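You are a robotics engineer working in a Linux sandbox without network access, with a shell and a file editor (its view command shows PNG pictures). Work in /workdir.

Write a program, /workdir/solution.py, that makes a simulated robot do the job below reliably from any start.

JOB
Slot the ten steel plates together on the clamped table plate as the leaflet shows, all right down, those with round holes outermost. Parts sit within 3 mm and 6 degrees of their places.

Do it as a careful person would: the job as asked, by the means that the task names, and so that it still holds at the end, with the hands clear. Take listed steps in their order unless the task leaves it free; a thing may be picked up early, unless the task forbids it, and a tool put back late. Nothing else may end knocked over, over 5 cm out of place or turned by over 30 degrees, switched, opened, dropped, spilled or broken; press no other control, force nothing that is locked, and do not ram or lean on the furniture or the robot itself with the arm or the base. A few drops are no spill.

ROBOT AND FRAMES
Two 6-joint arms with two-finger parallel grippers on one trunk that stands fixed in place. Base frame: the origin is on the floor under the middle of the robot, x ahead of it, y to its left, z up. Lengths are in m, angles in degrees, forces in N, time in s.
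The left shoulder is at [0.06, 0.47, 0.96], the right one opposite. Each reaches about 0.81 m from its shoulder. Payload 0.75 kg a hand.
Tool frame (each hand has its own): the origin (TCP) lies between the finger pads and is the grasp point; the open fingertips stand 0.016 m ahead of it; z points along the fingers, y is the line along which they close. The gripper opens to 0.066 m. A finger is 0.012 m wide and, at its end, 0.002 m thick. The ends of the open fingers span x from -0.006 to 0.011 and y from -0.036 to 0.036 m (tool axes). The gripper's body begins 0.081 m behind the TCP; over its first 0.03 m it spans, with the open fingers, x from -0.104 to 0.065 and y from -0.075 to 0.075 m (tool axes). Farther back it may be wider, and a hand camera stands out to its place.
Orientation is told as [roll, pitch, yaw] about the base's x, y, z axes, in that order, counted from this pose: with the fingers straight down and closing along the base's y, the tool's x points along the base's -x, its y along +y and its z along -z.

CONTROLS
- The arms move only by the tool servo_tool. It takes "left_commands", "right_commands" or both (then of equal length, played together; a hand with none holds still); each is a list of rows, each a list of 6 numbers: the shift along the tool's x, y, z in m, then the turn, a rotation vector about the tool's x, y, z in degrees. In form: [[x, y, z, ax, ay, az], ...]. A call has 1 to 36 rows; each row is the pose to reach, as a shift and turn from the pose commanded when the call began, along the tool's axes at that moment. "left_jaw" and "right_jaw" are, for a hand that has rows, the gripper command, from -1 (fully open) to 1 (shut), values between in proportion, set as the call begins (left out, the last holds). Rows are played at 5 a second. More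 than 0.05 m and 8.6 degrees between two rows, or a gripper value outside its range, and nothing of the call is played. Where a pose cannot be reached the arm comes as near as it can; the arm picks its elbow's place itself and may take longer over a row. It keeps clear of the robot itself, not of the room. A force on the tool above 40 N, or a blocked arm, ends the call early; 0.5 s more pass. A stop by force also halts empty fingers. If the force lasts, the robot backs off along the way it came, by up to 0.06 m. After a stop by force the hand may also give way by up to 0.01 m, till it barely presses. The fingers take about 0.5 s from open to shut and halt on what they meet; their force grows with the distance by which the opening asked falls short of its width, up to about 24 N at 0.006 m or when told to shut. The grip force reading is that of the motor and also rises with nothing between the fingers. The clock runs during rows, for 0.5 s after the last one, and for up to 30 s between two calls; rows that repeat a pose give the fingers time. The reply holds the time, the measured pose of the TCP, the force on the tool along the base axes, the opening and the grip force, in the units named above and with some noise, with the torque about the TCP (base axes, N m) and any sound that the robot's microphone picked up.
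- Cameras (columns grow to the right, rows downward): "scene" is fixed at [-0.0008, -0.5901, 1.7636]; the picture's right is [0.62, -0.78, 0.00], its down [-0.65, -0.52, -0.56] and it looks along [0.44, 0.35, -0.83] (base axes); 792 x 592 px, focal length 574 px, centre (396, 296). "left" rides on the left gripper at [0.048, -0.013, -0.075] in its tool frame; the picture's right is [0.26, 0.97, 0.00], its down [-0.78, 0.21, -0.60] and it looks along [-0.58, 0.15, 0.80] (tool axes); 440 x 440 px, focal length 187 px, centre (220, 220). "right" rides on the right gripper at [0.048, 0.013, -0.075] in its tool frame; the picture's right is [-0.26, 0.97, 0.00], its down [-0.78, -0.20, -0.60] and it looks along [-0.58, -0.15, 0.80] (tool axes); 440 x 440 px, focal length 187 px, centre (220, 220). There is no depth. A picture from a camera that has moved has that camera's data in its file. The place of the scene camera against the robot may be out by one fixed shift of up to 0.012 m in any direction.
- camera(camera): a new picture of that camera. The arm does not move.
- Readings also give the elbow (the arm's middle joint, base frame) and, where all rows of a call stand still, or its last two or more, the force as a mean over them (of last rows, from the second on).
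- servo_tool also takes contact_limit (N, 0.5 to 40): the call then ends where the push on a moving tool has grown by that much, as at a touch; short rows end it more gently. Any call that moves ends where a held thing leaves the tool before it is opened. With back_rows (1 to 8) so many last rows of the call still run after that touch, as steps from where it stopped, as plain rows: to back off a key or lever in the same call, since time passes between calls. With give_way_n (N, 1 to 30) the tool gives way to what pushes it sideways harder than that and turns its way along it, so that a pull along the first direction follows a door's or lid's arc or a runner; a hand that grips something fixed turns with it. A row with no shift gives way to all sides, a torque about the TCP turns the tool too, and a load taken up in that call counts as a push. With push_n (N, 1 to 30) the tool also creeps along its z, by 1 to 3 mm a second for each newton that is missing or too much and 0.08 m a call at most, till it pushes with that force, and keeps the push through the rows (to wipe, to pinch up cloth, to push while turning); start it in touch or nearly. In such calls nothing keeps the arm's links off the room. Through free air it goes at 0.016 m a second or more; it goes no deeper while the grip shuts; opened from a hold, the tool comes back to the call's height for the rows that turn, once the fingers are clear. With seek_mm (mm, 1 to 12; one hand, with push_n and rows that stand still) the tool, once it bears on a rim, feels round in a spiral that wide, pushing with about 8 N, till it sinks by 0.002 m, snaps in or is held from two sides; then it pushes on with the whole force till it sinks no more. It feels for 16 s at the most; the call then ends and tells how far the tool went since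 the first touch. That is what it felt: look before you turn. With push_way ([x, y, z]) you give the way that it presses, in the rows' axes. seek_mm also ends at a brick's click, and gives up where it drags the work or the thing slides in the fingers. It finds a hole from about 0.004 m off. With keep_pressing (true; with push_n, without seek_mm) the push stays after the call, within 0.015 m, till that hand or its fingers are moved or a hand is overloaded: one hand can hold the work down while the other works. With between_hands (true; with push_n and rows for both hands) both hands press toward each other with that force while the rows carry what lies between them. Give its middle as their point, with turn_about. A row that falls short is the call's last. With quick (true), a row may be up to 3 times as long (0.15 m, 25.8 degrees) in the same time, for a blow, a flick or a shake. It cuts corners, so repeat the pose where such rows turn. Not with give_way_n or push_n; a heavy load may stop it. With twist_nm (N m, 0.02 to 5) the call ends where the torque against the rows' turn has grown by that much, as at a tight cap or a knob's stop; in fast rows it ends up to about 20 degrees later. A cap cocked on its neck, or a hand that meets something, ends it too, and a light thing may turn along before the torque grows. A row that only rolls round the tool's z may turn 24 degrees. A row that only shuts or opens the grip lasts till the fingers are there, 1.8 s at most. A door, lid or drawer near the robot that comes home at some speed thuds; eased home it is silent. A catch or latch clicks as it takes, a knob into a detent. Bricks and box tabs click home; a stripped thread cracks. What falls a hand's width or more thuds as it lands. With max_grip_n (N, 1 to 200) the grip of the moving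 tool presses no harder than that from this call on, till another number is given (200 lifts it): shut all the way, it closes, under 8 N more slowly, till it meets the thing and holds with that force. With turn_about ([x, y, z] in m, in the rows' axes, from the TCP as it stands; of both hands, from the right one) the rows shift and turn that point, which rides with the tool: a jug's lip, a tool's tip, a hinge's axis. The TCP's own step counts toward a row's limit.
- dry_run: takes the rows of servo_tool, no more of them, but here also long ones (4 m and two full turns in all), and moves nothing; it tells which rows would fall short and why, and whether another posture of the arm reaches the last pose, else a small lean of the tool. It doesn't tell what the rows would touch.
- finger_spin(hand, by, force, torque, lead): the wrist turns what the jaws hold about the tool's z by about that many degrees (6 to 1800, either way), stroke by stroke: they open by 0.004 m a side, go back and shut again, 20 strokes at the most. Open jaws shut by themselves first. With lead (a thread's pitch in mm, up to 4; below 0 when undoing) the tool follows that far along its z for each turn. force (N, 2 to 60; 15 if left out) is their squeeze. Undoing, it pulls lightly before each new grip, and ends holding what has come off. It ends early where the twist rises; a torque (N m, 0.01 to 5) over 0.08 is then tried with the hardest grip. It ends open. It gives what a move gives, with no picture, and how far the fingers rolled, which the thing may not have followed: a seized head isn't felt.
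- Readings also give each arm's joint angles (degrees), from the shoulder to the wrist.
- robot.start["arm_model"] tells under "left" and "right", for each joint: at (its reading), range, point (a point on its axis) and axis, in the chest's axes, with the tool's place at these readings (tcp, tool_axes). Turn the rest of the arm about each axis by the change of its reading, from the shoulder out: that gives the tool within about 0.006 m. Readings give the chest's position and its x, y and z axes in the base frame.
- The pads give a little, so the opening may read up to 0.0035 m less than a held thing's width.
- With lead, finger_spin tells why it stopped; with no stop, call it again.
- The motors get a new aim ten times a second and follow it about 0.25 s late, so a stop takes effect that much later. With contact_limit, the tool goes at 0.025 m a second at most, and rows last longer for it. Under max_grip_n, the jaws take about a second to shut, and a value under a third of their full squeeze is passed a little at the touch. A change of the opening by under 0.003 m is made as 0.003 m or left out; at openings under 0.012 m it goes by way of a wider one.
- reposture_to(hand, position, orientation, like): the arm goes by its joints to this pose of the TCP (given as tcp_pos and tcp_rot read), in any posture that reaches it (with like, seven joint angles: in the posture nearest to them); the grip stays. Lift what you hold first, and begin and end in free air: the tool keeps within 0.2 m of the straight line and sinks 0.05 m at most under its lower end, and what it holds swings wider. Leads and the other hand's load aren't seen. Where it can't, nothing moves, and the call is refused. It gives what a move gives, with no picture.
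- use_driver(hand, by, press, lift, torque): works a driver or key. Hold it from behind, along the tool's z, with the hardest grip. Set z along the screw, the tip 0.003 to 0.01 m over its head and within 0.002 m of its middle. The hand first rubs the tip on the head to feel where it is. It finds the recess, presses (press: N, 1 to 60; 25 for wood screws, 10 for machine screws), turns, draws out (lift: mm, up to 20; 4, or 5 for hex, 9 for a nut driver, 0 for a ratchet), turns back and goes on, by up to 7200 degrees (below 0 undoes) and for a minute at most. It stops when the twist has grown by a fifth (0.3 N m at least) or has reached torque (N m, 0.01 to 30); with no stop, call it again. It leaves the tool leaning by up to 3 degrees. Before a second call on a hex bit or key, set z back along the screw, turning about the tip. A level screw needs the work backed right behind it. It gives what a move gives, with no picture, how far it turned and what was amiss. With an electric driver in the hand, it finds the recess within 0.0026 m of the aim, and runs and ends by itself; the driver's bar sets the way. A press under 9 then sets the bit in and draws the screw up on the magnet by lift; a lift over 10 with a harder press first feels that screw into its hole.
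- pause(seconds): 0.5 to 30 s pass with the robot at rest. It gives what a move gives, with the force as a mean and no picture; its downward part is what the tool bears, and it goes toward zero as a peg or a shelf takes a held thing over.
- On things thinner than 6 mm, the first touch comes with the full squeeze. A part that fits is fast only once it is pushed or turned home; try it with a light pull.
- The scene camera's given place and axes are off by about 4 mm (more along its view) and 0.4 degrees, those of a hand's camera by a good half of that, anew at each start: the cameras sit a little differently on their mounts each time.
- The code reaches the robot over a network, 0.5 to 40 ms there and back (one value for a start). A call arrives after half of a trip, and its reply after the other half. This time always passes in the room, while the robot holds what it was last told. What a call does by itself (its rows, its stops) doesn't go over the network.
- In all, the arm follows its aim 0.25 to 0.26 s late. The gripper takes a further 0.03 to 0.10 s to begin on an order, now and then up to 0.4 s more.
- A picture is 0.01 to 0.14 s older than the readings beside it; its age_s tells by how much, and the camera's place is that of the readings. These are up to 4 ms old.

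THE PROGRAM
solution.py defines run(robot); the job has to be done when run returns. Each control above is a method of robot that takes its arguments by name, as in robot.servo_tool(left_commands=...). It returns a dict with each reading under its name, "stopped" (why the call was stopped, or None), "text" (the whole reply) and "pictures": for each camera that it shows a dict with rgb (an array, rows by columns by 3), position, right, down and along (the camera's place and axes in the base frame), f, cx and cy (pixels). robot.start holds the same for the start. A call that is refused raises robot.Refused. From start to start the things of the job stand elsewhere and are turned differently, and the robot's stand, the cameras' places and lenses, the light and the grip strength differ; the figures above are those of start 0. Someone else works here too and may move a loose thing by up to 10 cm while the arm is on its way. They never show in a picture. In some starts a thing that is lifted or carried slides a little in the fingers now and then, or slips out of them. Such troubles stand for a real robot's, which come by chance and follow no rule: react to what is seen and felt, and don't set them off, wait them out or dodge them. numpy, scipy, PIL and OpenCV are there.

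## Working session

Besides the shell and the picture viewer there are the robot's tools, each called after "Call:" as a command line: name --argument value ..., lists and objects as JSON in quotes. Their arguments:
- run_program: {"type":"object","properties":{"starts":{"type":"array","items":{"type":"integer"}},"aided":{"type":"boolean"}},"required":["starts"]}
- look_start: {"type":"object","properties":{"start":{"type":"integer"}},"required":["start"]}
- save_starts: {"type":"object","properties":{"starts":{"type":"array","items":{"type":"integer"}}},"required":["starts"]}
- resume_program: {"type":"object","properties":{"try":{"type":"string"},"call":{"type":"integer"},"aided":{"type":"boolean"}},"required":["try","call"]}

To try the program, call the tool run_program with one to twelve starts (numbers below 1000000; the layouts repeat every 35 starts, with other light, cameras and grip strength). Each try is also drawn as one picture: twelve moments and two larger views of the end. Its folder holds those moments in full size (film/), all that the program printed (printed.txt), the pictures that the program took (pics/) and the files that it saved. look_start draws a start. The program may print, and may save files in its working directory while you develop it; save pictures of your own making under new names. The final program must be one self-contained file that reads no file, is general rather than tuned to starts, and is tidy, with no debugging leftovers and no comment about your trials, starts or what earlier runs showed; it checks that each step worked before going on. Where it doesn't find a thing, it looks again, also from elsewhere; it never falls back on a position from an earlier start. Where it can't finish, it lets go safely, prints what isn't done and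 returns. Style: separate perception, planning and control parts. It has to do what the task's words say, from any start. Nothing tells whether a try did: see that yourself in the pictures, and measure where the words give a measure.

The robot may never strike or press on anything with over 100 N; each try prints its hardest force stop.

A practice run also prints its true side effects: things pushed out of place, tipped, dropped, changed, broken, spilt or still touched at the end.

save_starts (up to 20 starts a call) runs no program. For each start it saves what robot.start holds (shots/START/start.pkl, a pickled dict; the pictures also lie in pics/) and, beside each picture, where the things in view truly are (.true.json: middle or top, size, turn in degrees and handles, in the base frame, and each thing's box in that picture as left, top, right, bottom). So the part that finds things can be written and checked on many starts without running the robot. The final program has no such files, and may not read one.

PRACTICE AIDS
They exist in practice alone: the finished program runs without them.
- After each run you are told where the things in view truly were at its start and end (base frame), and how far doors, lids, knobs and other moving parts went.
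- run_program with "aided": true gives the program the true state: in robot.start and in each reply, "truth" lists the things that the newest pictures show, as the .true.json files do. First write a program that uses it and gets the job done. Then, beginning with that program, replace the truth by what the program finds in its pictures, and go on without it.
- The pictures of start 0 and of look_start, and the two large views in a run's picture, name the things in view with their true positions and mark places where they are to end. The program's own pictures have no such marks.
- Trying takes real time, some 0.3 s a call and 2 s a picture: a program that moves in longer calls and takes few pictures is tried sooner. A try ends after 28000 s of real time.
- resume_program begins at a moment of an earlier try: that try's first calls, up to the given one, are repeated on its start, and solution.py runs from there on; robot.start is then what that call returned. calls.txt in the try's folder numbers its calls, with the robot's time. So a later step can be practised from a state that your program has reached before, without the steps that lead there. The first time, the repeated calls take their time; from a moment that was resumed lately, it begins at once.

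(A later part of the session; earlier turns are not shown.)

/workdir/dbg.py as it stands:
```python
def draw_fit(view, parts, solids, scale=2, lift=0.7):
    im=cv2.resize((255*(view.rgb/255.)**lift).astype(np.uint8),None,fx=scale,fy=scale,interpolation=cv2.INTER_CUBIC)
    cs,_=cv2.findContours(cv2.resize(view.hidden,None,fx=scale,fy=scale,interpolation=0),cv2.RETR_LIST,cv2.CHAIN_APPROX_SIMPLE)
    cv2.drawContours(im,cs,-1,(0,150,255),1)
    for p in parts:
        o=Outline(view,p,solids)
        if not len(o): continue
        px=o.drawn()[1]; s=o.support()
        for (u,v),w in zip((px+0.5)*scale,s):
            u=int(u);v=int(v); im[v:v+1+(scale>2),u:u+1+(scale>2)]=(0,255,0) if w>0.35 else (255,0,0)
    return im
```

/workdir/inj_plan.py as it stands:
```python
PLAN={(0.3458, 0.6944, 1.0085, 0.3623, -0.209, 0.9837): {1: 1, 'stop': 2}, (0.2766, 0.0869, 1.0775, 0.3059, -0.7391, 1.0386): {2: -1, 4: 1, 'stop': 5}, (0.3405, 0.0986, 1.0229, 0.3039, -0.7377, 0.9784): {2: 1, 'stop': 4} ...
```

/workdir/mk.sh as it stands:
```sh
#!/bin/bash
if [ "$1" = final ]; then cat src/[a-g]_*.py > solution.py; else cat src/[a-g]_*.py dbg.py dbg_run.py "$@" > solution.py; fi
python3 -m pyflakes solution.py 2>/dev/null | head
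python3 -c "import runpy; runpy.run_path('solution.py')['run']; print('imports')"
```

```bash
cd /workdir && cat src/g_main.py && cat inj4.py
```

```text
# ======================================================================================
# The job, step by step
# ======================================================================================
class Job:
    SHORT_GRIP, SHORT_LEANS = 0.046, (42, 37, 32, 26, 22)
    MID_GRIP, FAR_GRIP, END_GRIP, LONG_LEANS = 0.02, 0.03, 0.105, (32, 26, 38)
    MOST_TILT = 24

    def __init__(self, robot):
        arms = [Arm(robot, 'left'), Arm(robot, 'right')]
        self.sight = Sight(robot, arms)
        self.hands = left, right = [Hand(arm, self.sight) for arm in arms]
        left.helper, right.helper = right, left
        self.done, self.upset = self.sight.slotted, []

    def do(self):
        self.find_table()
        self.find_plates()
        for seat, length, holed in seats_in_order(self.sight.table.world):
            self.fill(seat, length, holed)
        self.check()

    # ---- finding things ---------------------------------------------------------------
    def find_table(self):
        sight = self.sight
        for hand in self.hands:
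            hand.arm.swing(aside_pose(hand.arm))
        sight.find_table(sight.scene_view())
        self.rest()
        sight.update_hands()
        if not (sight.table or sight.find_table(sight.scene_view())
                or any(sight.find_table(sight.hand_view(hand.arm), 3) for hand in self.hands)):
            raise Trouble('the table plate is not found')

    def find_plates(self):
        sight, survey = self.sight, Survey(self.sight, self.upset)
        self.rest()
        for looks in [FIRST_LOOKS] + FURTHER_LOOKS:
            for hand in self.hands:
                for tool in survey_poses(hand.arm, sight.table.world, looks):
                    hand.arm.swing(tool)
                    survey.add_view(hand.arm)
                hand.rest()
            if self.upset and not survey.complete():
                survey.add_fallen()
            if survey.complete():
                break
        for plate in sight.loose:
            plate.parked = plate.length == SHORT and sight.over_table(plate.world) and not plate.fallen

    def overlook(self):
        for hand in self.hands:
            hand.overlook()
        self.sight.look([hand.arm for hand in self.hands])

    def next_plate(self, length, holed):
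        """The plate of this kind that is waiting halfway, or else the one farthest out; a fallen one last.

        The plain plates go in first, so when a holed one is due, all that are left have holes.
        """
        def rank(plate):
            return plate.likely, not plate.fallen, plate.parked, plate.holed, np.hypot(*plate.world[:2, 3])

        for looked in (False, True):
            loose = [plate for plate in self.sight.loose if plate.length == length and (holed or not plate.holed)]
            if loose:
                plate = max(loose, key=rank)
                plate.set_holed(holed)
                return plate
            if not looked:
                self.find_plates()
        raise Trouble('the next plate is not found')

    def nearest_hand(self, place):
        return min(self.hands, key=lambda hand: np.linalg.norm(hand.arm.kinematics.shoulder - place[:3, 3]))

    def taker(self, plate, seat):
        """The hand that is to take a plate by its top edge. A fallen plate is held up for it by the other hand."""
        hand = self.nearest_hand(plate.world)
        hand.helper.rest()
        if not plate.fallen:
            return hand
        plate.seat, place = seat, offer_place(self.sight.table.world, seat)
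        hand.pick_up(plate, place)
        self.persist(hand, hand.offer, place)
        return hand.helper

    # ---- trying again -----------------------------------------------------------------
    def rest(self):
        for hand in self.hands:
            hand.rest()

    @staticmethod
    def persist(hand, step, *arguments):
        """Do a step with a held plate, again if it fails with the plate still in the hand."""
        for tries_left in (2, 1, 0):
            try:
                return step(*arguments)
            except Trouble as trouble:
                if not (tries_left and hand.holding):
                    raise
                print('Once more, since', trouble)

    def clear_hands(self):
        """Let go of everything, where it can stand, and draw both hands back."""
        for hand in self.hands:
            with suppress(Trouble):
                if hand.holding:
                    hand.put_back()
                elif hand.plate:
                    hand.let_go()
        for hand in sorted(self.hands, key=lambda hand: not hand.watching):
            with suppress(Trouble):
                hand.retreat()

    def fill(self, seat, length, holed):
        for tries_left in (3, 2, 1, 0):
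            plate = self.next_plate(length, holed)
            plate.face(seat)
            source = plate.world
            try:
                return self.place_long(plate, seat) if length == LONG else self.place_short(plate, seat)
            except Trouble as trouble:
                if not tries_left:
                    raise
                print('Looking again, since', trouble)
                self.take_stock(plate, source, seat)
                if any(other.seat is seat for other in self.done):
                    return

    def take_stock(self, plate, source, seat):
        """After a failed step, see where the plate has got to, and set right what leans."""
        self.clear_hands()
        self.overlook()
        places = [source, seat, plate.world] + [station_on(self.sight.table.world)] * (plate.length == SHORT)
        if plate not in self.done:
            if self.sight.finds_in(plate, seat):
                self.done.append(plate)
            else:
                self.search_for(plate, places, seat)
                self.overlook()
        with suppress(Trouble):
            self.straighten(self.hands[0])
        self.clear_hands()

    def search_for(self, lost, places, seat):
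        self.sight.plates.remove(lost)
        self.upset = [Plate(place, lost.length, lost.holed) for place in places]
        self.find_plates()
        for plate in self.sight.loose:
            plate.face(seat)
            plate.seat = seat
            if plate.down:
                plate.set_holed(lost.holed)
                self.done.append(plate)

    # ---- long plates ------------------------------------------------------------------
    def place_long(self, plate, seat):
        """Stand the plate tilted on the table plate, draw its tabs into their slots and push it upright."""
        hand = self.taker(plate, seat)
        way = way_to(hand.arm, seat)
        lean, tilt = choose_grip(hand.arm, plate.world, way * self.MID_GRIP, self.LONG_LEANS)
        far = not hand.arm.reaches(perched(seat, self.MOST_TILT, 0, 0.016) @ grip_pose(way * self.MID_GRIP, lean))
        offset = way * (self.FAR_GRIP if far or hand.helper.plate else self.MID_GRIP)
        spot = seat @ shift(far * way * (TABLE_SIZE[1] / 2 - TAB_AT - TAB_WIDTH / 2 - 0.003))
        hand.take(plate, grip_pose(offset, lean, tilt))
        self.persist(hand, hand.carry, spot, hand.PERCH)
        self.persist(hand, hand.show, seat)
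        self.persist(hand, hand.set_down, spot, *((0.006, STRETCHED) if far else (0.0005, BENT)))
        plate.seat = seat
        if far:
            hand.see_held()
            hand.shift_grip(offset, way * self.END_GRIP, lean)
            offset = way * self.END_GRIP
            self.persist(hand, hand.slide_home, seat)
        for tries_left in (2, 1, 0):
            self.persist(hand, hand.drag_in, seat)
            hand.let_go()
            hand.stand_up(plate, offset, lean)
            if plate.down:
                break
            if not tries_left:
                raise Trouble('a long plate does not sink into its slots')
            hand.close_on(plate)
            hand.see_held()
        self.done.append(plate)
        hand.withdraw(plate)
        self.straighten(hand)
        hand.leave(seat)

    def straighten(self, hand):
        """Set upright any long plate that leans in its slots, where it would bar the short ones."""
        for _ in range(5):
            self.sight.look(hand.eyes)
            for plate in self.sight.unbraced:
                self.sight.examine(plate)
            plate = next((plate for plate in self.sight.unbraced if abs(tilt_of(plate.world)) > 3.5), None)
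            if not plate:
                return
            offset, lean = way_to(hand.arm, plate.seat) * np.array([self.END_GRIP, self.LONG_LEANS[0]])
            hand.reach_for(plate, grip_pose(offset, lean, depth=-0.002), HEIGHT)
            hand.arm.set_jaw(FORK)
            hand.stand_up(plate, offset, lean)
            hand.withdraw(plate)

    # ---- short plates -----------------------------------------------------------------
    def short_grip(self, hand, place):
        offset = way_to(hand.arm, place) * self.SHORT_GRIP
        return grip_pose(offset, *choose_grip(hand.arm, place, offset, self.SHORT_LEANS))

    def place_short(self, plate, seat):
        """Slot the plate in. If its seat is on the other hand's side, it is left halfway for that hand."""
        hand = self.nearest_hand(seat)
        fetcher = hand if plate.parked else self.taker(plate, seat)
        if fetcher is not hand:
            station = station_on(self.sight.table.world)
            fetcher.take(plate, self.short_grip(fetcher, plate.world))
            self.persist(fetcher, fetcher.carry, station, 0, WELL_BENT)
            self.persist(fetcher, fetcher.show, station)
            self.persist(fetcher, fetcher.park, station)
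            fetcher.leave(station)
        if plate.parked:
            hand.helper.rest()
        hand.take(plate, self.short_grip(hand, plate.world))
        self.persist(hand, hand.carry, seat)
        self.persist(hand, hand.show, seat)
        self.persist(hand, hand.slot_in, seat)
        hand.let_go()
        plate.seat, plate.parked = seat, False
        self.done.append(plate)
        self.settle(hand, plate)
        hand.leave(seat)

    def settle(self, hand, plate):
        """See that a short plate has dropped right down, and push it if it has not."""
        for tries_left in (2, 1, 0):
            plate.local = plate.seat
            hand.withdraw(plate)
            hand.see_standing(plate, (1, 1, 6), (0.7, 1, 0.5))
            if plate.down:
                plate.local = plate.seat
                return
            if tries_left:
                hand.push_down(plate, self.short_grip(hand, plate.seat))

    # ---- the end ----------------------------------------------------------------------
    def check(self):
        """Look the finished grid over from both sides, and push down what stands proud."""
        sight = self.sight
        for _ in range(3):
            self.overlook()
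            self.rest()
            for plate in self.done:
                if plate.length == SHORT:
                    sight.examine(plate)
            proud = [plate for plate in self.done if not plate.down]
            for plate in proud:
                hand = self.nearest_hand(plate.seat)
                hand.push_down(plate, self.short_grip(hand, plate.seat))
                plate.local = plate.seat
                hand.withdraw(plate)
                hand.leave(plate.seat)
                hand.rest()
            if not proud:
                return

    def report(self):
        missing = len(LONG_SEATS) + len(SHORT_SEATS) - len(self.done)
        proud = sum(not plate.down for plate in self.done)
        if missing or proud:
            print('Not done: %d plates are not slotted in, and %d are not right down.' % (missing, proud))
        else:
            print('All ten plates are slotted in and right down.')


def run(robot):
    job = Job(robot)
    try:
        job.do()
    except Trouble as trouble:
        print('Giving up, since', trouble)
        job.clear_hands()
    job.report()
# injected topples; the case is chosen by the start's left tcp (see PLAN)
ONCE={}
def case(h):
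    k=tuple(np.round(h.sight.robot.start['left_tcp_pos'],2)); return min(PLAN.items(),key=lambda e:np.linalg.norm(np.array(e[0])-np.r_[h.sight.robot.start['left_tcp_pos'],h.sight.robot.start['right_tcp_pos']]))[1]
_cl=Hand.check_lift
def cl(h,start):
    _cl(h,start); n=len(h.sight.slotted); c=case(h)
    if n in c and n not in ONCE and not h.plate.parked:
        ONCE[n]=1; w=c[n]*side_to(h.arm,start); say('INJECT topple',n,c[n]); plate=h.plate
        base=shift(z=0.030)@h.origin@shift(y=w*0.007)
        if plate.length==LONG and not h.arm.can_raise(h.loads()): h.steer(tilting(h.arm,base@shift(y=w*0.001,z=0.004)),touching=True)
        else: h.bring(in_reach(h.arm,base@turn('x',-w*7),h.grip),speed=0.03,touching=True)
        say('   tilt',tilt_of(h.place))
        h.sight.update_hands(); plate.attach(None); h.plate=None; h.arm.set_jaw(OPEN); h.arm.loads=[]
        h.rise(plate.world,0.05,speed=0.08)
        raise Trouble('injected drop')
Hand.check_lift=cl
_fill=Job.fill
def fill(j,*a):
    if len(j.done)<case(j.hands[0])['stop']: _fill(j,*a)
Job.fill=fill
```

```bash
cd /workdir && ./mk.sh inj_plan.py inj4.py
```

```text
imports
```

Call:
run_program --starts '[3,5,6]' --aided true

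```text
start 3: the program ran to its end; ended at 725 s after 222 calls; force stops 0; side effects: none; picture: runs/037_start3/film.png
truly, at the start (base frame, m): long holed plate middle [0.606, 0.31, 0.77], turned -90.0 degrees; long plain rib middle [0.502, 0.31, 0.77], turned -90.0 degrees; long plain rib middle [0.658, 0.31, 0.77], turned -90.0 degrees; long holed plate middle [0.554, 0.31, 0.77], turned -90.0 degrees; short holed plate middle [0.58, -0.277, 0.773], turned 0.0 degrees; short plain rib middle [0.58, -0.185, 0.773], turned 0.0 degrees; short plain rib middle [0.58, -0.231, 0.773], turned 0.0 degrees; short plain rib middle [0.58, -0.323, 0.773], turned 0.0 degrees; short plain rib middle [0.58, -0.415, 0.773], turned 0.0 degrees; short holed plate middle [0.58, -0.369, 0.773], turned 0.0 degrees; red tray middle [0.48, 0.67, 0.752], turned -90.0 degrees; burnt insulator middle [0.43, 0.93, 0.746], turned -90.0 degrees
truly, at the end (base frame, m): long holed plate middle [0.606, 0.31, 0.77], turned -90.0 degrees; long plain rib middle [0.44, 0.414, 0.742], turned -133.0 degrees; long plain rib middle [0.605, 0.005, 0.776], turned -90.0 degrees; long holed plate middle [0.554, 0.31, 0.77], turned -90.0 degrees; short holed plate middle [0.58, -0.277, 0.773], turned 0.0 degrees; short plain rib middle [0.58, -0.185, 0.773], turned 0.0 degrees; short plain rib middle [0.58, -0.231, 0.773], turned 0.0 degrees; short plain rib middle [0.58, -0.323, 0.773], turned 0.0 degrees; short plain rib middle [0.58, -0.415, 0.773], turned 0.0 degrees; short holed plate middle [0.58, -0.369, 0.773], turned 0.0 degrees
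Looking again, since injected drop
Looking again, since the left arm was stopped: stopped in row 17 (left hand): the held thing left the tool; the commanded pose is now the measured one
Looking again, since a fallen plate is hemmed in or out of reach
Giving up, since a fallen plate is hemmed in or out of reach
Not done: 9 plates are not slotted in, and 0 are not right down.

start 5: the program ran to its end; ended at 788 s after 415 calls; force stops 1, the hardest at 40 N; side effects: none; picture: runs/037_start5/film.png
truly, at the start (base frame, m): long holed plate middle [0.606, 0.31, 0.77], turned -90.0 degrees; long plain rib middle [0.502, 0.31, 0.77], turned -90.0 degrees; long plain rib middle [0.658, 0.31, 0.77], turned -90.0 degrees; long holed plate middle [0.554, 0.31, 0.77], turned -90.0 degrees; short holed plate middle [0.58, -0.277, 0.773], turned 0.0 degrees; short plain rib middle [0.58, -0.185, 0.773], turned 0.0 degrees; short plain rib middle [0.58, -0.231, 0.773], turned 0.0 degrees; short plain rib middle [0.58, -0.323, 0.773], turned 0.0 degrees; short plain rib middle [0.58, -0.415, 0.773], turned 0.0 degrees; short holed plate middle [0.58, -0.369, 0.773], turned 0.0 degrees; green tray middle [0.6, -0.625, 0.757], turned -90.0 degrees
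truly, at the end (base frame, m): long holed plate middle [0.505, 0.005, 0.776], turned -90.0 degrees; long plain rib middle [0.555, 0.005, 0.776], turned -90.0 degrees; long plain rib middle [0.605, 0.005, 0.776], turned -90.0 degrees; long holed plate middle [0.655, 0.005, 0.776], turned -90.0 degrees; short holed plate middle [0.58, -0.277, 0.773], turned 0.0 degrees; short plain rib middle [0.58, -0.185, 0.773], turned 0.0 degrees; short plain rib middle [0.58, -0.231, 0.773], turned 0.0 degrees; short plain rib middle [0.58, -0.07, 0.779], turned 0.0 degrees; short plain rib middle [0.58, -0.446, 0.753], turned 0.0 degrees; short holed plate middle [0.58, -0.369, 0.773], turned 0.0 degrees
Looking again, since injected drop
Once more, since the right arm was stopped: stopped in row 4 (right hand): the force on the tool passed its limit at 40 N (the readings are from after the stop); the commanded pose is now the measured one
Looking again, since injected drop
Not done: 5 plates are not slotted in, and 0 are not right down.

start 6: the program ran to its end; ended at 557 s after 297 calls; force stops 0; side effects: none; picture: runs/037_start6/film.png
truly, at the start (base frame, m): long holed plate middle [0.606, 0.31, 0.77], turned -90.0 degrees; long plain rib middle [0.502, 0.31, 0.77], turned -90.0 degrees; long plain rib middle [0.658, 0.31, 0.77], turned -90.0 degrees; long holed plate middle [0.554, 0.31, 0.77], turned -90.0 degrees; short holed plate middle [0.58, -0.277, 0.773], turned 0.0 degrees; short plain rib middle [0.58, -0.185, 0.773], turned 0.0 degrees; short plain rib middle [0.58, -0.231, 0.773], turned 0.0 degrees; short plain rib middle [0.58, -0.323, 0.773], turned 0.0 degrees; short plain rib middle [0.58, -0.415, 0.773], turned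 0.0 degrees; short holed plate middle [0.58, -0.369, 0.773], turned 0.0 degrees; green tray middle [0.6, -0.625, 0.757], turned -90.0 degrees
truly, at the end (base frame, m): long holed plate middle [0.505, 0.005, 0.776], turned 90.0 degrees; long plain rib middle [0.555, 0.005, 0.776], turned -90.0 degrees; long plain rib middle [0.605, 0.005, 0.776], turned -90.0 degrees; long holed plate middle [0.655, 0.005, 0.776], turned -90.0 degrees; short holed plate middle [0.58, -0.277, 0.773], turned 0.0 degrees; short plain rib middle [0.58, -0.185, 0.773], turned 0.0 degrees; short plain rib middle [0.58, -0.231, 0.773], turned 0.0 degrees; short plain rib middle [0.58, -0.323, 0.773], turned 0.0 degrees; short plain rib middle [0.58, -0.415, 0.773], turned 0.0 degrees; short holed plate middle [0.58, -0.369, 0.773], turned 0.0 degrees
Looking again, since injected drop
Not done: 6 plates are not slotted in, and 0 are not right down.
```

```bash
cd /workdir && cp -r src src_v34 && grep -n "INJECT" runs/037_start3/log.txt && awk '/INJECT/{f=1} f' runs/037_start3/log.txt | cut -c1-220 | head -70
```

```text
102:INJECT topple 1 1
INJECT topple 1 1
   go l [ 0.8  0.3 -0.4 -0.   0.2  0.2] q [  5.  27. 108.  49.  43.  57.] F [11.1, 0.7, -8.8] w 0.0037
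   tilt 6.803518039900082
   go l [-1.2 -0.1 -1.5  0.3  0.2  0. ] q [  5.  20. 106.  43.  48.  64.] F [-0.2, 0.1, -6.8] w 0.0657
PRINT Looking again, since injected drop
> take_stock c93
> retreat c93
   go l [-1.7  0.  -1.3  0.  -0.1 -0. ] q [  5.  18. 106.  42.  50.  66.] F [0.5, 0.1, -5.9] w 0.0657
> retreat c95
#23 c99  l surprise [ 2.2  1.9 -2.3  0.8  0.3 -0.2] sup 0.68 r surprise [ 0.1 -2.8 -0.3 -0.8 -0.2 -0.5] sup 0.73
   FAULT [0.55 0.   0.74] [  0.    0.    0.  -12.5   0.    0. ]
> find_plates c99
#24 c103  l surprise [-0.4 -0.2  0.1  0.   0.  -0.1] sup 0.75
#25 c105  l surprise [ 0.5  1.  -0.5  0.2 -0.1  0.3] sup 0.67
#26 c107  l surprise [ 0.2 -2.   0.2 -0.2  0.2 -0.1] sup 0.63
#27 c109  l surprise [-0.4  0.   0.2  0.1 -0.1  0.2] sup 0.65
#28 c112  r surprise [ 0.2 -0.3  0.2 -0.1 -0.1 -0.2] sup 0.78
#29 c114  r surprise [ 0.3 -0.2  0.   0.2  0.1  0.1] sup 0.70
#30 c116  r surprise [-0.5 -0.   0.1 -0.   0.3 -0.1] sup 0.73
#31 c118  r surprise [-0.4 -0.  -0.3  0.1 -0.1  0.1] sup 0.65
SURVEY False table [ -3.3  -1.1 -16.2   0.    0.   -0.1]
    0.27 True  [553.5 310.2 748.4] yaw 90.0 holes 0.65 [0.66 0.7  0.62 0.66 0.   0.   0.   0.  ]
    0.27 True  [605.7 310.2 748.4] yaw 90.1 holes 0.68 [0.64 0.58 0.66 0.63 0.2  0.   0.   0.  ]
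    0.17 True  [ 579.9 -277.2  748.1] yaw 179.9 holes 0.61 [0.   0.   0.   0.   0.62 0.69 0.67 0.66]
    0.17 False  [ 579.8 -323.   748.3] yaw 179.9 holes 0.09 [0.   0.   0.   0.   0.53 0.56 0.61 0.57]
    0.17 True  [ 579.7 -368.9  748.2] yaw 179.9 holes 0.62 [0.   0.   0.   0.   0.66 0.67 0.72 0.68]
    0.17 False  [ 579.9 -185.   748.1] yaw -0.1 holes 0.13 [0.37 0.   0.   0.   0.56 0.61 0.54 0.67]
    0.17 False  [ 579.9 -231.2  748.1] yaw 179.9 holes 0.06 [0.   0.   0.   0.   0.54 0.69 0.52 0.57]
    0.17 False  [ 579.8 -414.8  748.2] yaw 179.9 holes 0.12 [0.   0.   0.   0.   0.52 0.59 0.67 0.49]
SURVEY True table [ -3.3  -1.1 -16.2   0.    0.   -0.1]
    0.27 True  [553.6 310.1 748.3] yaw 90.1 holes 0.66 [0.65 0.7  0.63 0.67 0.   0.   0.   0.  ]
    0.27 True  [605.8 310.2 748.2] yaw 90.1 holes 0.69 [0.64 0.59 0.64 0.62 0.24 0.   0.   0.  ]
    0.27 False  [487.1 306.4 742. ] yaw 89.9 holes 0.01 [0.42 0.42 0.5  0.5  0.   0.   0.   0.  ]
    0.17 True  [ 579.8 -277.1  748.1] yaw 179.9 holes 0.60 [0.   0.   0.   0.   0.64 0.69 0.67 0.65]
    0.17 True  [ 579.7 -368.9  748.2] yaw 179.9 holes 0.62 [0.   0.   0.   0.   0.65 0.67 0.72 0.68]
    0.17 False  [ 579.8 -323.   748.2] yaw -0.1 holes 0.10 [0.   0.   0.   0.   0.53 0.56 0.63 0.57]
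    0.17 False  [ 579.9 -185.   748. ] yaw -0.1 holes 0.12 [0.37 0.   0.   0.   0.55 0.61 0.54 0.67]
    0.17 False  [ 580.  -231.2  748.1] yaw -0.1 holes 0.06 [0.   0.   0.   0.   0.53 0.69 0.54 0.57]
    0.17 False  [ 579.7 -414.9  748.2] yaw 179.9 holes 0.12 [0.   0.   0.   0.   0.52 0.58 0.67 0.49]
#32 c123  l surprise [ 0.2 -0.4 -0.9  0.   0.1 -0.1] sup 0.70 r surprise [-0.  -0.6  0.  -0.1 -0.  -0.2] sup 0.74
> straighten c123
#33 c125  l surprise [ 0.  -0.  -0.1  0.  -0.  -0. ] sup 0.69 r surprise [ 1.   1.7  0.3  0.4 -0.4  0.3] sup 0.73
> retreat c125
> retreat c126
=== plate [0.48 0.31 0.73] to [0.55 0.   0.74] call 127
> pick_up c127
> reach_for c127
   go l [ 0.6 -1.2  0.6  0.1  0.1 -0.2] q [ 24.  31. 100.  -3.  47. -63.] F [1.5, -1.0, 3.7] w 0.0657
#34 c130  l surprise [ 2.5  5.8  2.5  2.  -0.   1.6] sup 0.60
      plate moved [-0.   0.3 -0.  -0.2 -0.  -0. ] sup [0.63] off [301.4  67.9 -11.7   0.1 127.5 126.9] tabs [[61.8, -9.7], [62.0, -9.7]] ERR [0.1 0.5 0.2] yaw -0.1 tilt 90.3/90
   go l [ 0.9  0.6  1.6 -0.1 -0.   0. ] q [ 24.  33. 101.  -1.  43. -67.] F [1.8, -2.1, 4.1] w 0.0657
#35 c132  l surprise [ 0.  -0.1 -0.  -0.1  0.  -0.1] sup 0.57
      plate moved [ 0.1  0.   0.1 -0.1  0.  -0. ] sup [0.65] off [301.4  68.  -11.7   0.  127.5 127. ] tabs [[61.9, -9.6], [62.0, -9.7]] ERR [0.  0.4 0.2] yaw -0.1 tilt 90.2/90
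   go l [ 1.3  0.5  8.6 -0.3 -0.1  0.3] q [ 24.  35. 101.  -1.  41. -66.] F [-8.5, 4.9, 19.2] w 0.0645
> close_on c133
#36 c135 GLANCE [ 0.1 -0.7  0.1 -0.2  0.1  0.1] sup 0.62
> carry c135
   go l [-1.6 -1.7 -1.9 -0.2 -0.1 -0.4] q [ 24.  31. 101.  -1.  45. -66.] F [-0.2, -0.4, -11.1] w 0.0496
   go l [ 0.5  0.5 -1.4  0.1 -0.  -0.1] q [ 24.  24.  98.  -1.  55. -66.] F [1.1, -0.6, -10.6] w 0.0496
   go l [ 0.9  0.  -0.1  0.1 -0.   0. ] q [ 24.  24.  98.  -2.  55. -66.] F [11.9, -5.0, -6.9] w 0.0496
> offer c138
#37 c139 GLANCE [ 0.1 -0.4 -0.1  0.   0.1  0.4] sup 0.71
> turn_over c139
   go l [ 1.5  1.  -0.2 -0.1 -0.1 -0.1] q [ 33.  25.  62.  -2.  90. -58.] F [-12.5, 8.8, -9.0] w 0.0496
   STOPPED call 141 time_s: 341.3
left_tcp_pos: [0.496, 0.317, 1.0078]
left_tcp_rot: [-21.1, 55.2, -153.8]
left_wrist_force: [-4.6, 3.2, -1.9]
left_moment: [-0.08, -0.06, -0.14]
left_width: 0.0
```

```bash
cd /workdir && awk '/INJECT/{f=1} f' runs/037_start5/log.txt | cut -c1-220 | head -70; cat dbg_run.py | head -70
```

```text
INJECT topple 2 -1
   go l [ 0.8  1.3  1.8  0.2 -0.3  0.1] q [ 3. 57. 49. 30. 79. 87.] F [-17.7, 0.9, -2.0] w 0.004
   tilt -6.280950330080561
   go l [ 1.1 -0.2  0.8  0.1  0.   0. ] q [ 3. 54. 44. 30. 85. 91.] F [20.3, -1.1, -0.9] w 0.0659
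PRINT Looking again, since injected drop
> take_stock c115
> retreat c115
   go l [ 0.5  0.8 -1.8  0.2 -0.1  0. ] q [ 3. 53. 43. 30. 87. 92.] F [2.6, -1.0, -4.5] w 0.0659
> retreat c117
#32 c121  l surprise [ 1.6 -1.6 -0.5  0.3 -0.  -0.2] sup 0.60 r surprise [-2.1 -1.3  0.1 -0.   0.9  0.4] sup 0.58
   FAULT [0.66 0.   0.75] [  0.    0.    0.  -12.5   0.   -0. ]
> find_plates c121
#33 c125  l surprise [-0.  -1.4 -0.2  0.2 -0.  -0.2] sup 0.75
#34 c127  l surprise [-2.1  0.6 -0.4  0.3 -0.9  0.1] sup 0.68
#35 c129  l surprise [ 0.  -1.1  0.2 -0.  -0.   0. ] sup 0.68
#36 c131  l surprise [-0.7 -0.7  0.2  0.2 -0.  -0. ] sup 0.71
#37 c134  r surprise [ 0.1 -1.1 -1.   0.3  0.3  0.4] sup 0.63
#38 c136  r surprise [ 0.4 -1.3  0.5  0.2  0.1 -0.1] sup 0.57
#39 c138  r surprise [-0.8  0.6  1.5  0.  -0.1 -0.1] sup 0.57
#40 c140  r surprise [ 0.  -0.6  0.1  0.1  0.1 -0. ] sup 0.56
SURVEY False table [ 3.1 -0.9 -7.1  0.   0.   0.2]
    0.27 True  [553.7 310.  748.6] yaw 90.0 holes 0.70 [0.69 0.74 0.68 0.7  0.   0.   0.   0.  ]
    0.17 True  [ 579.6 -277.6  748.2] yaw 179.9 holes 0.48 [0.   0.   0.   0.   0.52 0.56 0.58 0.55]
    0.17 False  [ 580.1 -185.3  748.6] yaw -0.1 holes 0.14 [0.45 0.   0.   0.   0.49 0.54 0.37 0.58]
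    0.17 False  [ 579.2 -323.3  748.9] yaw -0.3 holes 0.09 [0.   0.   0.   0.   0.39 0.49 0.5  0.45]
    0.17 False  [ 579.8 -231.6  747.6] yaw -0.1 holes 0.10 [0.   0.   0.   0.   0.46 0.6  0.39 0.51]
    0.17 True  [ 579.  -369.2  749.3] yaw 179.6 holes 0.49 [0.   0.   0.   0.   0.47 0.58 0.59 0.46]
    0.17 False  [ 579.  -415.3  749.9] yaw 179.6 holes 0.12 [0.   0.   0.   0.   0.37 0.45 0.56 0.43]
SURVEY True table [ 3.1 -0.9 -7.1  0.   0.   0.2]
    0.27 True  [553.8 310.  748.3] yaw 90.0 holes 0.70 [0.7  0.73 0.69 0.7  0.   0.   0.   0.  ]
    0.27 True  [614.9 310.6 762.5] yaw 90.0 holes 0.58 [0.6  0.6  0.6  0.57 0.51 0.   0.   0.  ]
    0.17 True  [ 579.5 -277.5  748.2] yaw 179.8 holes 0.49 [0.   0.   0.   0.   0.52 0.55 0.58 0.55]
    0.17 True  [ 578.8 -369.1  749.2] yaw 179.6 holes 0.50 [0.   0.   0.   0.   0.48 0.57 0.58 0.47]
    0.17 False  [ 580.  -185.3  748.6] yaw -0.1 holes 0.14 [0.43 0.   0.   0.   0.48 0.54 0.37 0.58]
    0.17 False  [ 579.1 -323.3  749. ] yaw -0.3 holes 0.09 [0.   0.   0.   0.   0.39 0.5  0.51 0.45]
    0.17 False  [ 579.7 -231.7  747.6] yaw -0.1 holes 0.10 [0.   0.   0.   0.   0.46 0.6  0.41 0.51]
    0.17 False  [ 578.8 -415.2  750. ] yaw 179.5 holes 0.12 [0.   0.   0.   0.   0.36 0.45 0.56 0.41]
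#41 c145  l surprise [-0.3  0.2 -0.6 -0.1  0.3  0.1] sup 0.70 r surprise [-1.  -0.1  0.1 -0.   0.2  0. ] sup 0.58
> straighten c145
#42 c147  l surprise [ 0.  0. -0. -0.  0.  0.] sup 0.70 r surprise [ 1.5  1.9 -0.2  0.4 -0.3  0.2] sup 0.59
> retreat c147
> retreat c148
=== plate [0.56 0.31 0.74] to [0.66 0.   0.75] call 149
> reach_for c149
   go l [ 0.4  2.5  4.6  0.1 -0.3 -0.1] q [ 4. 38. 83. 34. 61. 74.] F [1.9, -0.3, 4.1] w 0.0199
#43 c152  l surprise [ 0.1 -0.2 -0.2 -0.1  0.2  0. ] sup 0.66
      plate moved [-0.   0.2 -0.3 -0.   0.   0. ] sup [0.67] off [305.  101.4  -6.    0.1  -0.    0. ] tabs [[103.4, -12.0], [103.5, -12.0]] ERR [-0.4 -0.  -0. ] yaw 0.0 tilt 0.1/0
   go l [-0.6  1.1 -0.  -0.  -0.2  0.2] q [ 4. 40. 84. 35. 58. 72.] F [2.9, 0.1, 3.6] w 0.0199
#44 c154  l surprise [ 0.7 -0.2 -0.   0.1  0.2  0.1] sup 0.66
      plate moved [-0.1 -0.1 -0.1  0.  -0.   0.1] sup [0.67] off [304.9 101.3  -6.1   0.2  -0.1   0.1] tabs [[103.3, -12.2], [103.4, -12.1]] ERR [-0.3 -0.2 -0.1] yaw 0.1 tilt 0.2/0
   go l [ 1.3 -0.1  0.9  0.1 -0.3  0.2] q [ 4. 43. 84. 36. 56. 71.] F [1.3, 0.4, 2.9] w 0.0199
> close_on c155
#45 c157 GLANCE [ 0.  -0.1  0.   0.3  0.  -0.2] sup 0.73
> carry c157
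   go l [ 0.4  0.2  0.   0.1  0.2 -0.5] q [ 4. 39. 83. 35. 60. 73.] F [1.0, -0.8, -9.6] w 0.004
#46 c159 GLANCE [ 0.8 -0.   0.5 -0.3 -0.1  0.2] sup 0.75
   go l [ 1.   0.2 -0.2  0.3 -0.  -0. ] q [ 4. 33. 81. 32. 66. 79.] F [1.1, -0.6, -9.5] w 0.004
#47 c161 GLANCE [ 1.2 -0.   0.6 -0.3  0.8  0.3] sup 0.72
   go l [ 0.5 -1.3  0.3 -0.1  0.  -0.2] q [ 27.  58.  36.  23.  56. 103.] F [-19.7, 9.2, -4.7] w 0.004
#48 c165  l surprise [ 0.9 -0.6 -0.4 -0.   0.2 -0. ] sup 0.70 r surprise [ 0.8 -2.5  0.6 -0.4  0.2 -0.6] sup 0.64
      plate moved [ 0.4 -0.2 -0.5 -0.4 -0.3 -0.1] sup [0.68 0.57] off [ 68.4  -1.7  84.5 -18.   -0.2  -0. ] tabs [[-1.6, 78.0], [-1.6, 78.4]] ERR [ 0.9  0.3 -0.6] yaw 0.0 tilt 18.0/18
> set_down c165
   go l [ 0.6 -0.5  1.8 -0.3 -0.3  0.1] q [ 27.  67.  30.  25.  57. 102.] F [-3.4, 2.7, -1.3] w 0.004
#49 c168  l surprise [-0.3 -0.2  0.6  0.   0.  -0. ] sup 0.69 r surprise [ 1.9  2.6  0.4  0.5 -0.7  0.1] sup 0.64
      plate moved [ 0.2 -0.4  0.1 -0.5 -0.1 -0.1] sup [0.75 0.65] off [ 69.3  -1.1  25.  -14.3   0.2   0. ] tabs [[-0.7, 18.8], [-0.7, 18.5]] ERR [ 0.7 -0.6  0.3] yaw 0.0 tilt 14.3/14
   go l [ 0.8  0.1 -4.4 -0.2 -0.1  0.3] q [ 27.  67.  33.  26.  56. 101.] F [-10.4, 5.3, -2.9] w 0.004
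> creep c169
     nudge [-0.2  0.5 -1.8  0.1  0.   0.2] F [-16.2, 7.8, -2.7]
     nudge [-0.7 -0.1 -3.5  0.2  0.3  0.2] F [13.7, -7.4, -2.2]
     nudge [-0.7  0.  -2.7  0.2  0.2  0.1] F [-3.9, 2.0, -5.0]

import pickle,time
np.set_printoptions(suppress=True,linewidth=200,precision=2)
LOG=open('log.txt','w')
def say(*a):
    import builtins; builtins.print(*a,file=LOG,flush=True)
def print(*a):
    import builtins; say('PRINT',*a); builtins.print(*a)
def fmt(d): return np.round(d*np.r_[[1000]*3,[1/DEG]*3],1)
def wdiff(a,b): return np.r_[b[:3,3]-a[:3,3],Rotation.from_matrix(b[:3,:3]@a[:3,:3].T).as_rotvec()]
COUNT=[0]; SEAT=[]; DATA=[]; REC=[]
_look=Sight.look
def look(s,arms,plate=None,*a,**kw):
    t0=time.time(); r=_look(s,arms,plate,*a,**kw); n=COUNT[0]; COUNT[0]+=1
    txt='#%d c%d '%(n,len(REC[0].calls))+('DROPPED VIEW ' if len(s.views)<len(arms) else '')
    for v in s.views:
        h=v.frame.parent; a=[a for a in arms if s.hands[a] is h][0]
        txt+=' %s surprise %s sup %.2f'%(a.hand[0],fmt(wdiff(h.expected,h.local)),support([v],[p for p in s.parts if p is not plate],s.parts))
        cv2.imwrite('f%03d_%s.jpg'%(n,a.hand),draw_fit(v,s.parts,s.parts)[...,::-1],[1,92])
    if plate and s.views:
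        txt+='\n      plate moved %s sup %s'%(fmt(difference(plate.expected,plate.local)),np.array([support([v],[plate],s.parts) for v in s.views]))
        if SEAT: txt+=' off %s'%fmt(difference(SEAT[0],plate.world))+(' tabs %s'%(tab_edges(plate.world,SEAT[0])[:,1:]*1000).round(1).tolist() if plate.length==LONG else '')
        try:
            W=pose((0.58,0.005,0.754))@inverse(s.table.world)@plate.world; c=apply(W,(0,0,0.022 if plate.length==LONG else 0.025))
            t=min([t for t in TRUTH if 'centre' in t and ('long' if plate.length==LONG else 'short') in t['name']],key=lambda t:np.linalg.norm(c-t['centre']))
            txt+=' ERR %s yaw %.1f tilt %.1f/%s'%(((c-t['centre'])*1000).round(1),(np.arctan2(W[1,0],W[0,0])/DEG-t['yaw']+90)%180-90,np.arccos(W[2,2])/DEG,t['tilt'])
        except Exception: pass
    say(txt); return r
Sight.look=look
_move=Arm.move
def move(a,*T,**kw):
    _move(a,*T,**kw); say('   go',a.hand[0],fmt(wdiff(T[-1],a.tool)),'q',np.degrees(a.angles).round(0),'F',a.reply[a.hand+'_wrist_force'],'w',a.width)
Arm.move=move
_track=Arm.track
def track(a,path,loads,braced,**kw):
    q0=a.angles; way=_track(a,path,loads,braced,**kw); q=a.angles
    DATA.append(dict(hand=a.hand,q0=q0,q=q,goal=path[-1],cmd=a.kinematics.solve(a.command,q)[0],way=way,loads=loads,path=path,braced=braced,bias=a.lag_bias.copy(),F=a.reply[a.hand+'_wrist_force']))
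    return way
Arm.track=track
def traced(cls,name):
    f=getattr(cls,name)
    def g(*a,**k):
        if name in('place_long','place_short'): SEAT[:]=[a[2]]; say('=== plate',a[1].world[:3,3],'to',a[2][:3,3],'call',len(REC[0].calls))
        else: say('>',name,'c%d'%len(REC[0].calls))
        if name in('park','slot_in'): SEAT[:]=[a[1]]
        return f(*a,**k)
    setattr(cls,name,g)
for n in 'reach_for close_on carry let_go withdraw set_down drag_in shift_grip slide_home creep stand_up slot_in park pass_level align push_down put_back retreat pick_up turn_over offer take_over lay_back'.split(): traced(Hand,n)
for n in 'place_long place_short straighten find_plates check take_stock'.split(): traced(Job,n)
_complete=Survey.complete
def complete(v):
    r=_complete(v); say('SURVEY',r,'table',fmt(difference(pose((0.58,0.005,0.754)),v.sight.table.world)))
    for p in v.sight.loose:
        h=p.holed; W=pose((0.58,0.005,0.754))@inverse(v.sight.table.world)@p.world
        say('   ',p.length,h,'' if p.likely else 'STRAY',(W[:3,3]*1000).round(1),'yaw %.1f holes %.2f'%(np.arctan2(W[1,0],W[0,0])/DEG,v.holes(p)),np.array([support([w],[p],v.sight.parts) for w in v.views])); p.set_holed(h)
    return r
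Survey.complete=complete
_examine=Sight.examine
def examine(s,p):
    _examine(s,p); d=difference(p.seat,p.local)
    if np.abs(d).max()>1e-6: say('   FAULT',p.seat[:3,3],fmt(d))
Sight.examine=examine
_nudge=Arm.nudge
def nudge(a,T):
    _nudge(a,T); say('     nudge',fmt(wdiff(T,a.tool)),'F',a.reply[a.hand+'_wrist_force'])
Arm.nudge=nudge
TRUTH=[]
class Recorder:
    def __init__(s,robot): s.robot=robot; s.start=robot.start; s.Refused=robot.Refused; s.calls=[]
    def __getattr__(s,name):
```

```bash
cd /workdir && cat src/e_plan.py
```

```text
# ======================================================================================
# Planning: grips, tilts and places. A hand leans along the plate, toward its shoulder
# ======================================================================================
UP = np.array([0.0, 0.0, 1.0])
GRIP_DEPTH, FORK = 0.004, 0.013


def skin(corners, step):
    """Points all over the surface of a convex solid."""
    points = []
    for a, b, c in corners[ConvexHull(corners).simplices]:
        count = int(max(np.linalg.norm(b - a), np.linalg.norm(c - a)) / step) + 1
        points += [a + ((b - a) * i + (c - a) * j) / count for i in range(count + 1) for j in range(count + 1 - i)]
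    points = np.array(points)
    return points[np.unique(np.round(points / step), axis=0, return_index=True)[1]]


FINGER_SKIN = skin(FINGER, 0.003)
BODY_SKIN = np.vstack([skin(piece, 0.008) for piece in GRIPPER_BODY])


def gripper_skin(tool, width):
    return apply(tool, np.vstack([(FINGER_SKIN + (0, width / 2, 0)) * (1, side, 1) for side in (-1, 1)] + [BODY_SKIN]))


def clearance(points, plates):
    """How far the points stay from the plates."""
    gaps = [np.abs(apply(inverse(plate.world), points) - (0, 0, HEIGHT / 2)) - (plate.length / 2, THICK / 2, HEIGHT / 2)
            for plate in plates]
    return min([np.linalg.norm(np.maximum(gap, 0), axis=1).min() for gap in gaps] + [1.0])


def leaning(lean):
    """The tool leaning in a plate's plane, its camera on the upper side."""
    return turn('y', lean) @ turn('z', 180 * (lean < 0)) @ FINGERS_DOWN


def grip_pose(offset, lean, tilt=0, depth=GRIP_DEPTH):
    """The tool on a plate's top edge."""
    return turn('x', tilt) @ shift(offset, 0, HEIGHT - depth) @ leaning(lean)


def way_to(arm, place):
    """Toward which end of a plate the arm's shoulder lies: 1 or -1."""
    return np.sign(apply(inverse(place), arm.kinematics.shoulder)[0])


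def side_to(arm, place):
    """On which face's side of a plate, stood upright, the arm's shoulder lies: 1 or -1."""
    return np.sign(apply(inverse(righted(place)), arm.kinematics.shoulder)[1])


def least_tilt(arm, tool_at, start=0, bend=BENT):
    """The least tilt at which the arm reaches tool_at(tilt)."""
    for tilt in np.arange(start, 45, 0.5):
        if arm.reaches(tool_at(tilt), bend):
            return tilt
    raise Trouble('a place is out of the %s arm\'s reach' % arm.hand)


def braced_tilt(arm, tool_at):
    """The tilt at which the arm reaches tool_at(tilt) with its shoulder as it stands."""
    shoulder, low, high = arm.angles[1], -35.0, 40.0
    for _ in range(16):
        tilt = (low + high) / 2
        low, high = (tilt, high) if arm.bends(tool_at(tilt))[0] > shoulder else (low, tilt)
    return high


def wrist_pose(arm, tool_at, wanted):
    """The pose tool_at(*values) nearest to the wanted values that leaves the shoulder and the elbow as they stand."""
    values = np.array(wanted, float)
    for _ in range(5):
        here = arm.bends(tool_at(*values))
        slopes = np.array([arm.bends(tool_at(*(values + step))) - here for step in np.eye(len(values))]).T
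        values += np.linalg.lstsq(slopes, arm.angles[[SHOULDER, ELBOW]] - here, rcond=None)[0]
    return tool_at(*values)


def tilting(arm, place, pivot=0.0):
    """A function that gives a plate's place tilted toward the arm's shoulder, about a line at the pivot's height."""
    side = side_to(arm, place)
    return lambda tilt: place @ shift(z=pivot) @ turn('x', -side * tilt) @ shift(z=-pivot)


def in_reach(arm, place, grip, start=0, bend=BENT, pivot=0.0):
    """The place of a plate held by this grip, tilted as far as the reach calls for."""
    tilted = tilting(arm, place, pivot)
    return tilted(least_tilt(arm, lambda tilt: tilted(tilt) @ grip, start, bend))


def choose_grip(arm, place, offset, leans):
    """The first lean, and the least tilt away from the shoulder, that lift a plate without wringing the wrist."""
    def room(choice):
        grip = grip_pose(offset, *choice)
        tools = [in_reach(arm, shift(z=height) @ righted(place), grip) @ grip for height in (0, 0.09)]
        return min(0, *(arm.wrist_room(tool, 73) for tool in tools))

    return max([(np.sign(offset) * lean, side_to(arm, place) * tilt) for tilt in (0, 3, 5) for lean in leans], key=room)


def edge_grip(arm, upright, offset, others):
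    """A grip astride a fallen plate's long edges, in the frame of that plate stood upright."""
    for tilt, lean in sorted(product(range(0, 17, 4), (-1, 12)), key=sum):
        grip = grip_pose(offset, way_to(arm, upright) * lean, depth=HEIGHT / 2 - 0.006)
        tool = tilting(arm, upright, HEIGHT / 2)(tilt) @ grip
        if arm.at_ease(tool) and all(clearance(gripper_skin(tool, width), others) for width in (HEIGHT, OPEN - 0.006)):
            return grip
    raise Trouble('a fallen plate is hemmed in or out of reach')


def seats_in_order(table):
    """The places with the length of their plate and whether it is holed, in the leaflet's order."""
    long = [table @ shift(x) @ turn('z', 90) for x in LONG_SEATS]
    short = [table @ shift(0, y) for y in SHORT_SEATS]
    return ([(long[k], LONG, k in (0, 3)) for k in (2, 1, 3, 0)]
            + [(short[k], SHORT, k in (0, 5)) for k in (1, 4, 3, 2, 0, 5)])


def station_on(table):
    """Where a short plate can hang across the long ones, between their slots, in reach of both hands."""
    return table @ shift(z=HEIGHT / 2)


def offer_place(table, seat):
    """Where one hand holds a plate up for the other: over the table plate's near side, parallel to its seat."""
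    return pose(apply(table, (-0.07, 0, 0.14)), seat[:3, :3])


def aloft(arm, place):
    """A plate that lies as in this place, but high in front of the arm, where it can be turned any way."""
    return pose(arm.kinematics.shoulder + (0.41, -0.25 * arm.side, 0.03), place[:3, :3]) @ shift(z=-HEIGHT / 2)


def perched(seat, tilt, across, height):
    """A long plate tilted toward the seat's y, with the low edge of its tabs at this place over the slots."""
    return seat @ shift(0, across, height) @ turn('x', -tilt) @ shift(0, -THICK / 2, TAB_DEPTH)


TAB_EDGES = np.array([(x, THICK / 2, -TAB_DEPTH) for x in (-TAB_AT, TAB_AT)])


def tab_edges(place, seat):
    """Where the low edges of a long plate's two tabs lie in the seat's frame."""
    return apply(inverse(seat) @ place, TAB_EDGES)


def standing(place, seat):
    """Where a long plate that rests tilted on the table plate comes to stand when it is pushed upright."""
    edges = tab_edges(place, seat)
    run = edges[1] - edges[0]
    return perched(seat @ shift(*edges.mean(0)[:2]) @ turn('z', np.arctan2(run[1], run[0]) / DEG), 0, 0, 0)


def fork_tip(place, offset, lean, across, depth):
    """The place for the tip of the finger on a plate's y side, that far from the plate's middle and below its top."""
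    return place @ shift(offset - 0.016 * np.sin(lean * DEG), across, HEIGHT - depth)


def fork_pose(arm, tip, lean, pads):
    """The tool with a finger at this tip. Its lean and tilt and the tip's place along the plate (mm) give way."""
    def tool_at(lean, tilt, along=0):
        finger = tip @ turn('x', -tilt) @ shift(along / 1000, -FORK / 2) @ leaning(lean)
        return finger @ shift(z=-0.016) @ inverse(pads)

    return wrist_pose(arm, tool_at, (lean, braced_tilt(arm, lambda tilt: tool_at(lean, tilt)), 0))


def watching(target, heading, pitch, distance):
    """A tool pose from which the hand's camera sees a point past the open fingers."""
    return pose(target) @ turn('z', heading) @ turn('y', -pitch) @ FINGERS_DOWN @ shift(-0.015, 0, -distance)


def watch_pose(arm, seat, tool, plate):
    """A near pose for this arm to see a plate's face from, all the way from the other hand's tool pose to its seat."""
    target = apply(seat, (-0.02 * np.sign(inverse(plate.local)[0, 3]), 0, HEIGHT / 2))
    normal = seat[:3, 1] * np.sign(seat[:3, 1] @ (target - arm.kinematics.shoulder))
    face = np.arctan2(normal[1], normal[0]) / DEG
    aside = np.sign(np.cross(normal, target - arm.kinematics.shoulder)[2])
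    busy = np.vstack([gripper_skin(tool, 0.03)[::3], apply(tool @ plate.local, plate.shape.points[::20])])
    busy = cKDTree(np.vstack([busy, busy - UP * 0.04, busy - UP * 0.08]))

    def clear(watcher):
        return busy.query(gripper_skin(watcher, OPEN)[::3], distance_upper_bound=0.1)[0].min() > 0.04

    for distance in np.arange(0.13, 0.35, 0.02):
        for swerve, pitch in ((25, 40), (35, 35), (10, 45), (35, 45), (45, 45)):
            watcher = watching(target, face + aside * swerve, pitch, distance)
            if arm.at_ease(watcher) and clear(watcher):
                return watcher
    raise Trouble('no place for the %s hand to watch from' % arm.hand)


def rest_pose(arm):
    """In front of the arm's shoulder, out of the other hand's way."""
    return pose(arm.kinematics.shoulder + (0.34, -0.17 * arm.side, 0.04)) @ turn('z', -30 * arm.side) @ FINGERS_DOWN


def aside_pose(arm):
    """Out of the scene camera's way."""
    return pose(arm.kinematics.shoulder + (0.23, 0.24 * arm.side, 0.11)) @ turn('z', 45 * arm.side) @ FINGERS_DOWN


# Where to look for plates: ahead of the table plate and to the arm's side of it, heading inward, pitch
FIRST_LOOKS = [(0, 0.09, 0, 20), (0, 0.24, 0, 38), (0, 0.33, 55, 35), (0, 0.27, -40, 32)]
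FURTHER_LOOKS = [[(0, 0.28, 25, 25), (0, 0.36, 75, 40), (-0.03, 0.3, -55, 30)],
                 [(-0.12, 0.1, 0, 15), (-0.1, 0.3, 0, 15), (0, 0.46, 0, 25), (0.06, 0.3, 10, 35)]]


def survey_poses(arm, table, looks):
    tools = [watching(table[:3, 3] + (ahead, arm.side * aside, 0.03), -arm.side * heading, pitch, 0.19)
             for ahead, aside, heading, pitch in looks]
    return [tool for tool in tools if arm.at_ease(tool)]


def overlook_pose(arm, table):
    """A pose from which the hand's camera sees the grid from the arm's own side."""
    return watching(table[:3, 3] + (0, arm.side * 0.06, 0.03), -arm.side * 50, 28, 0.17)
```

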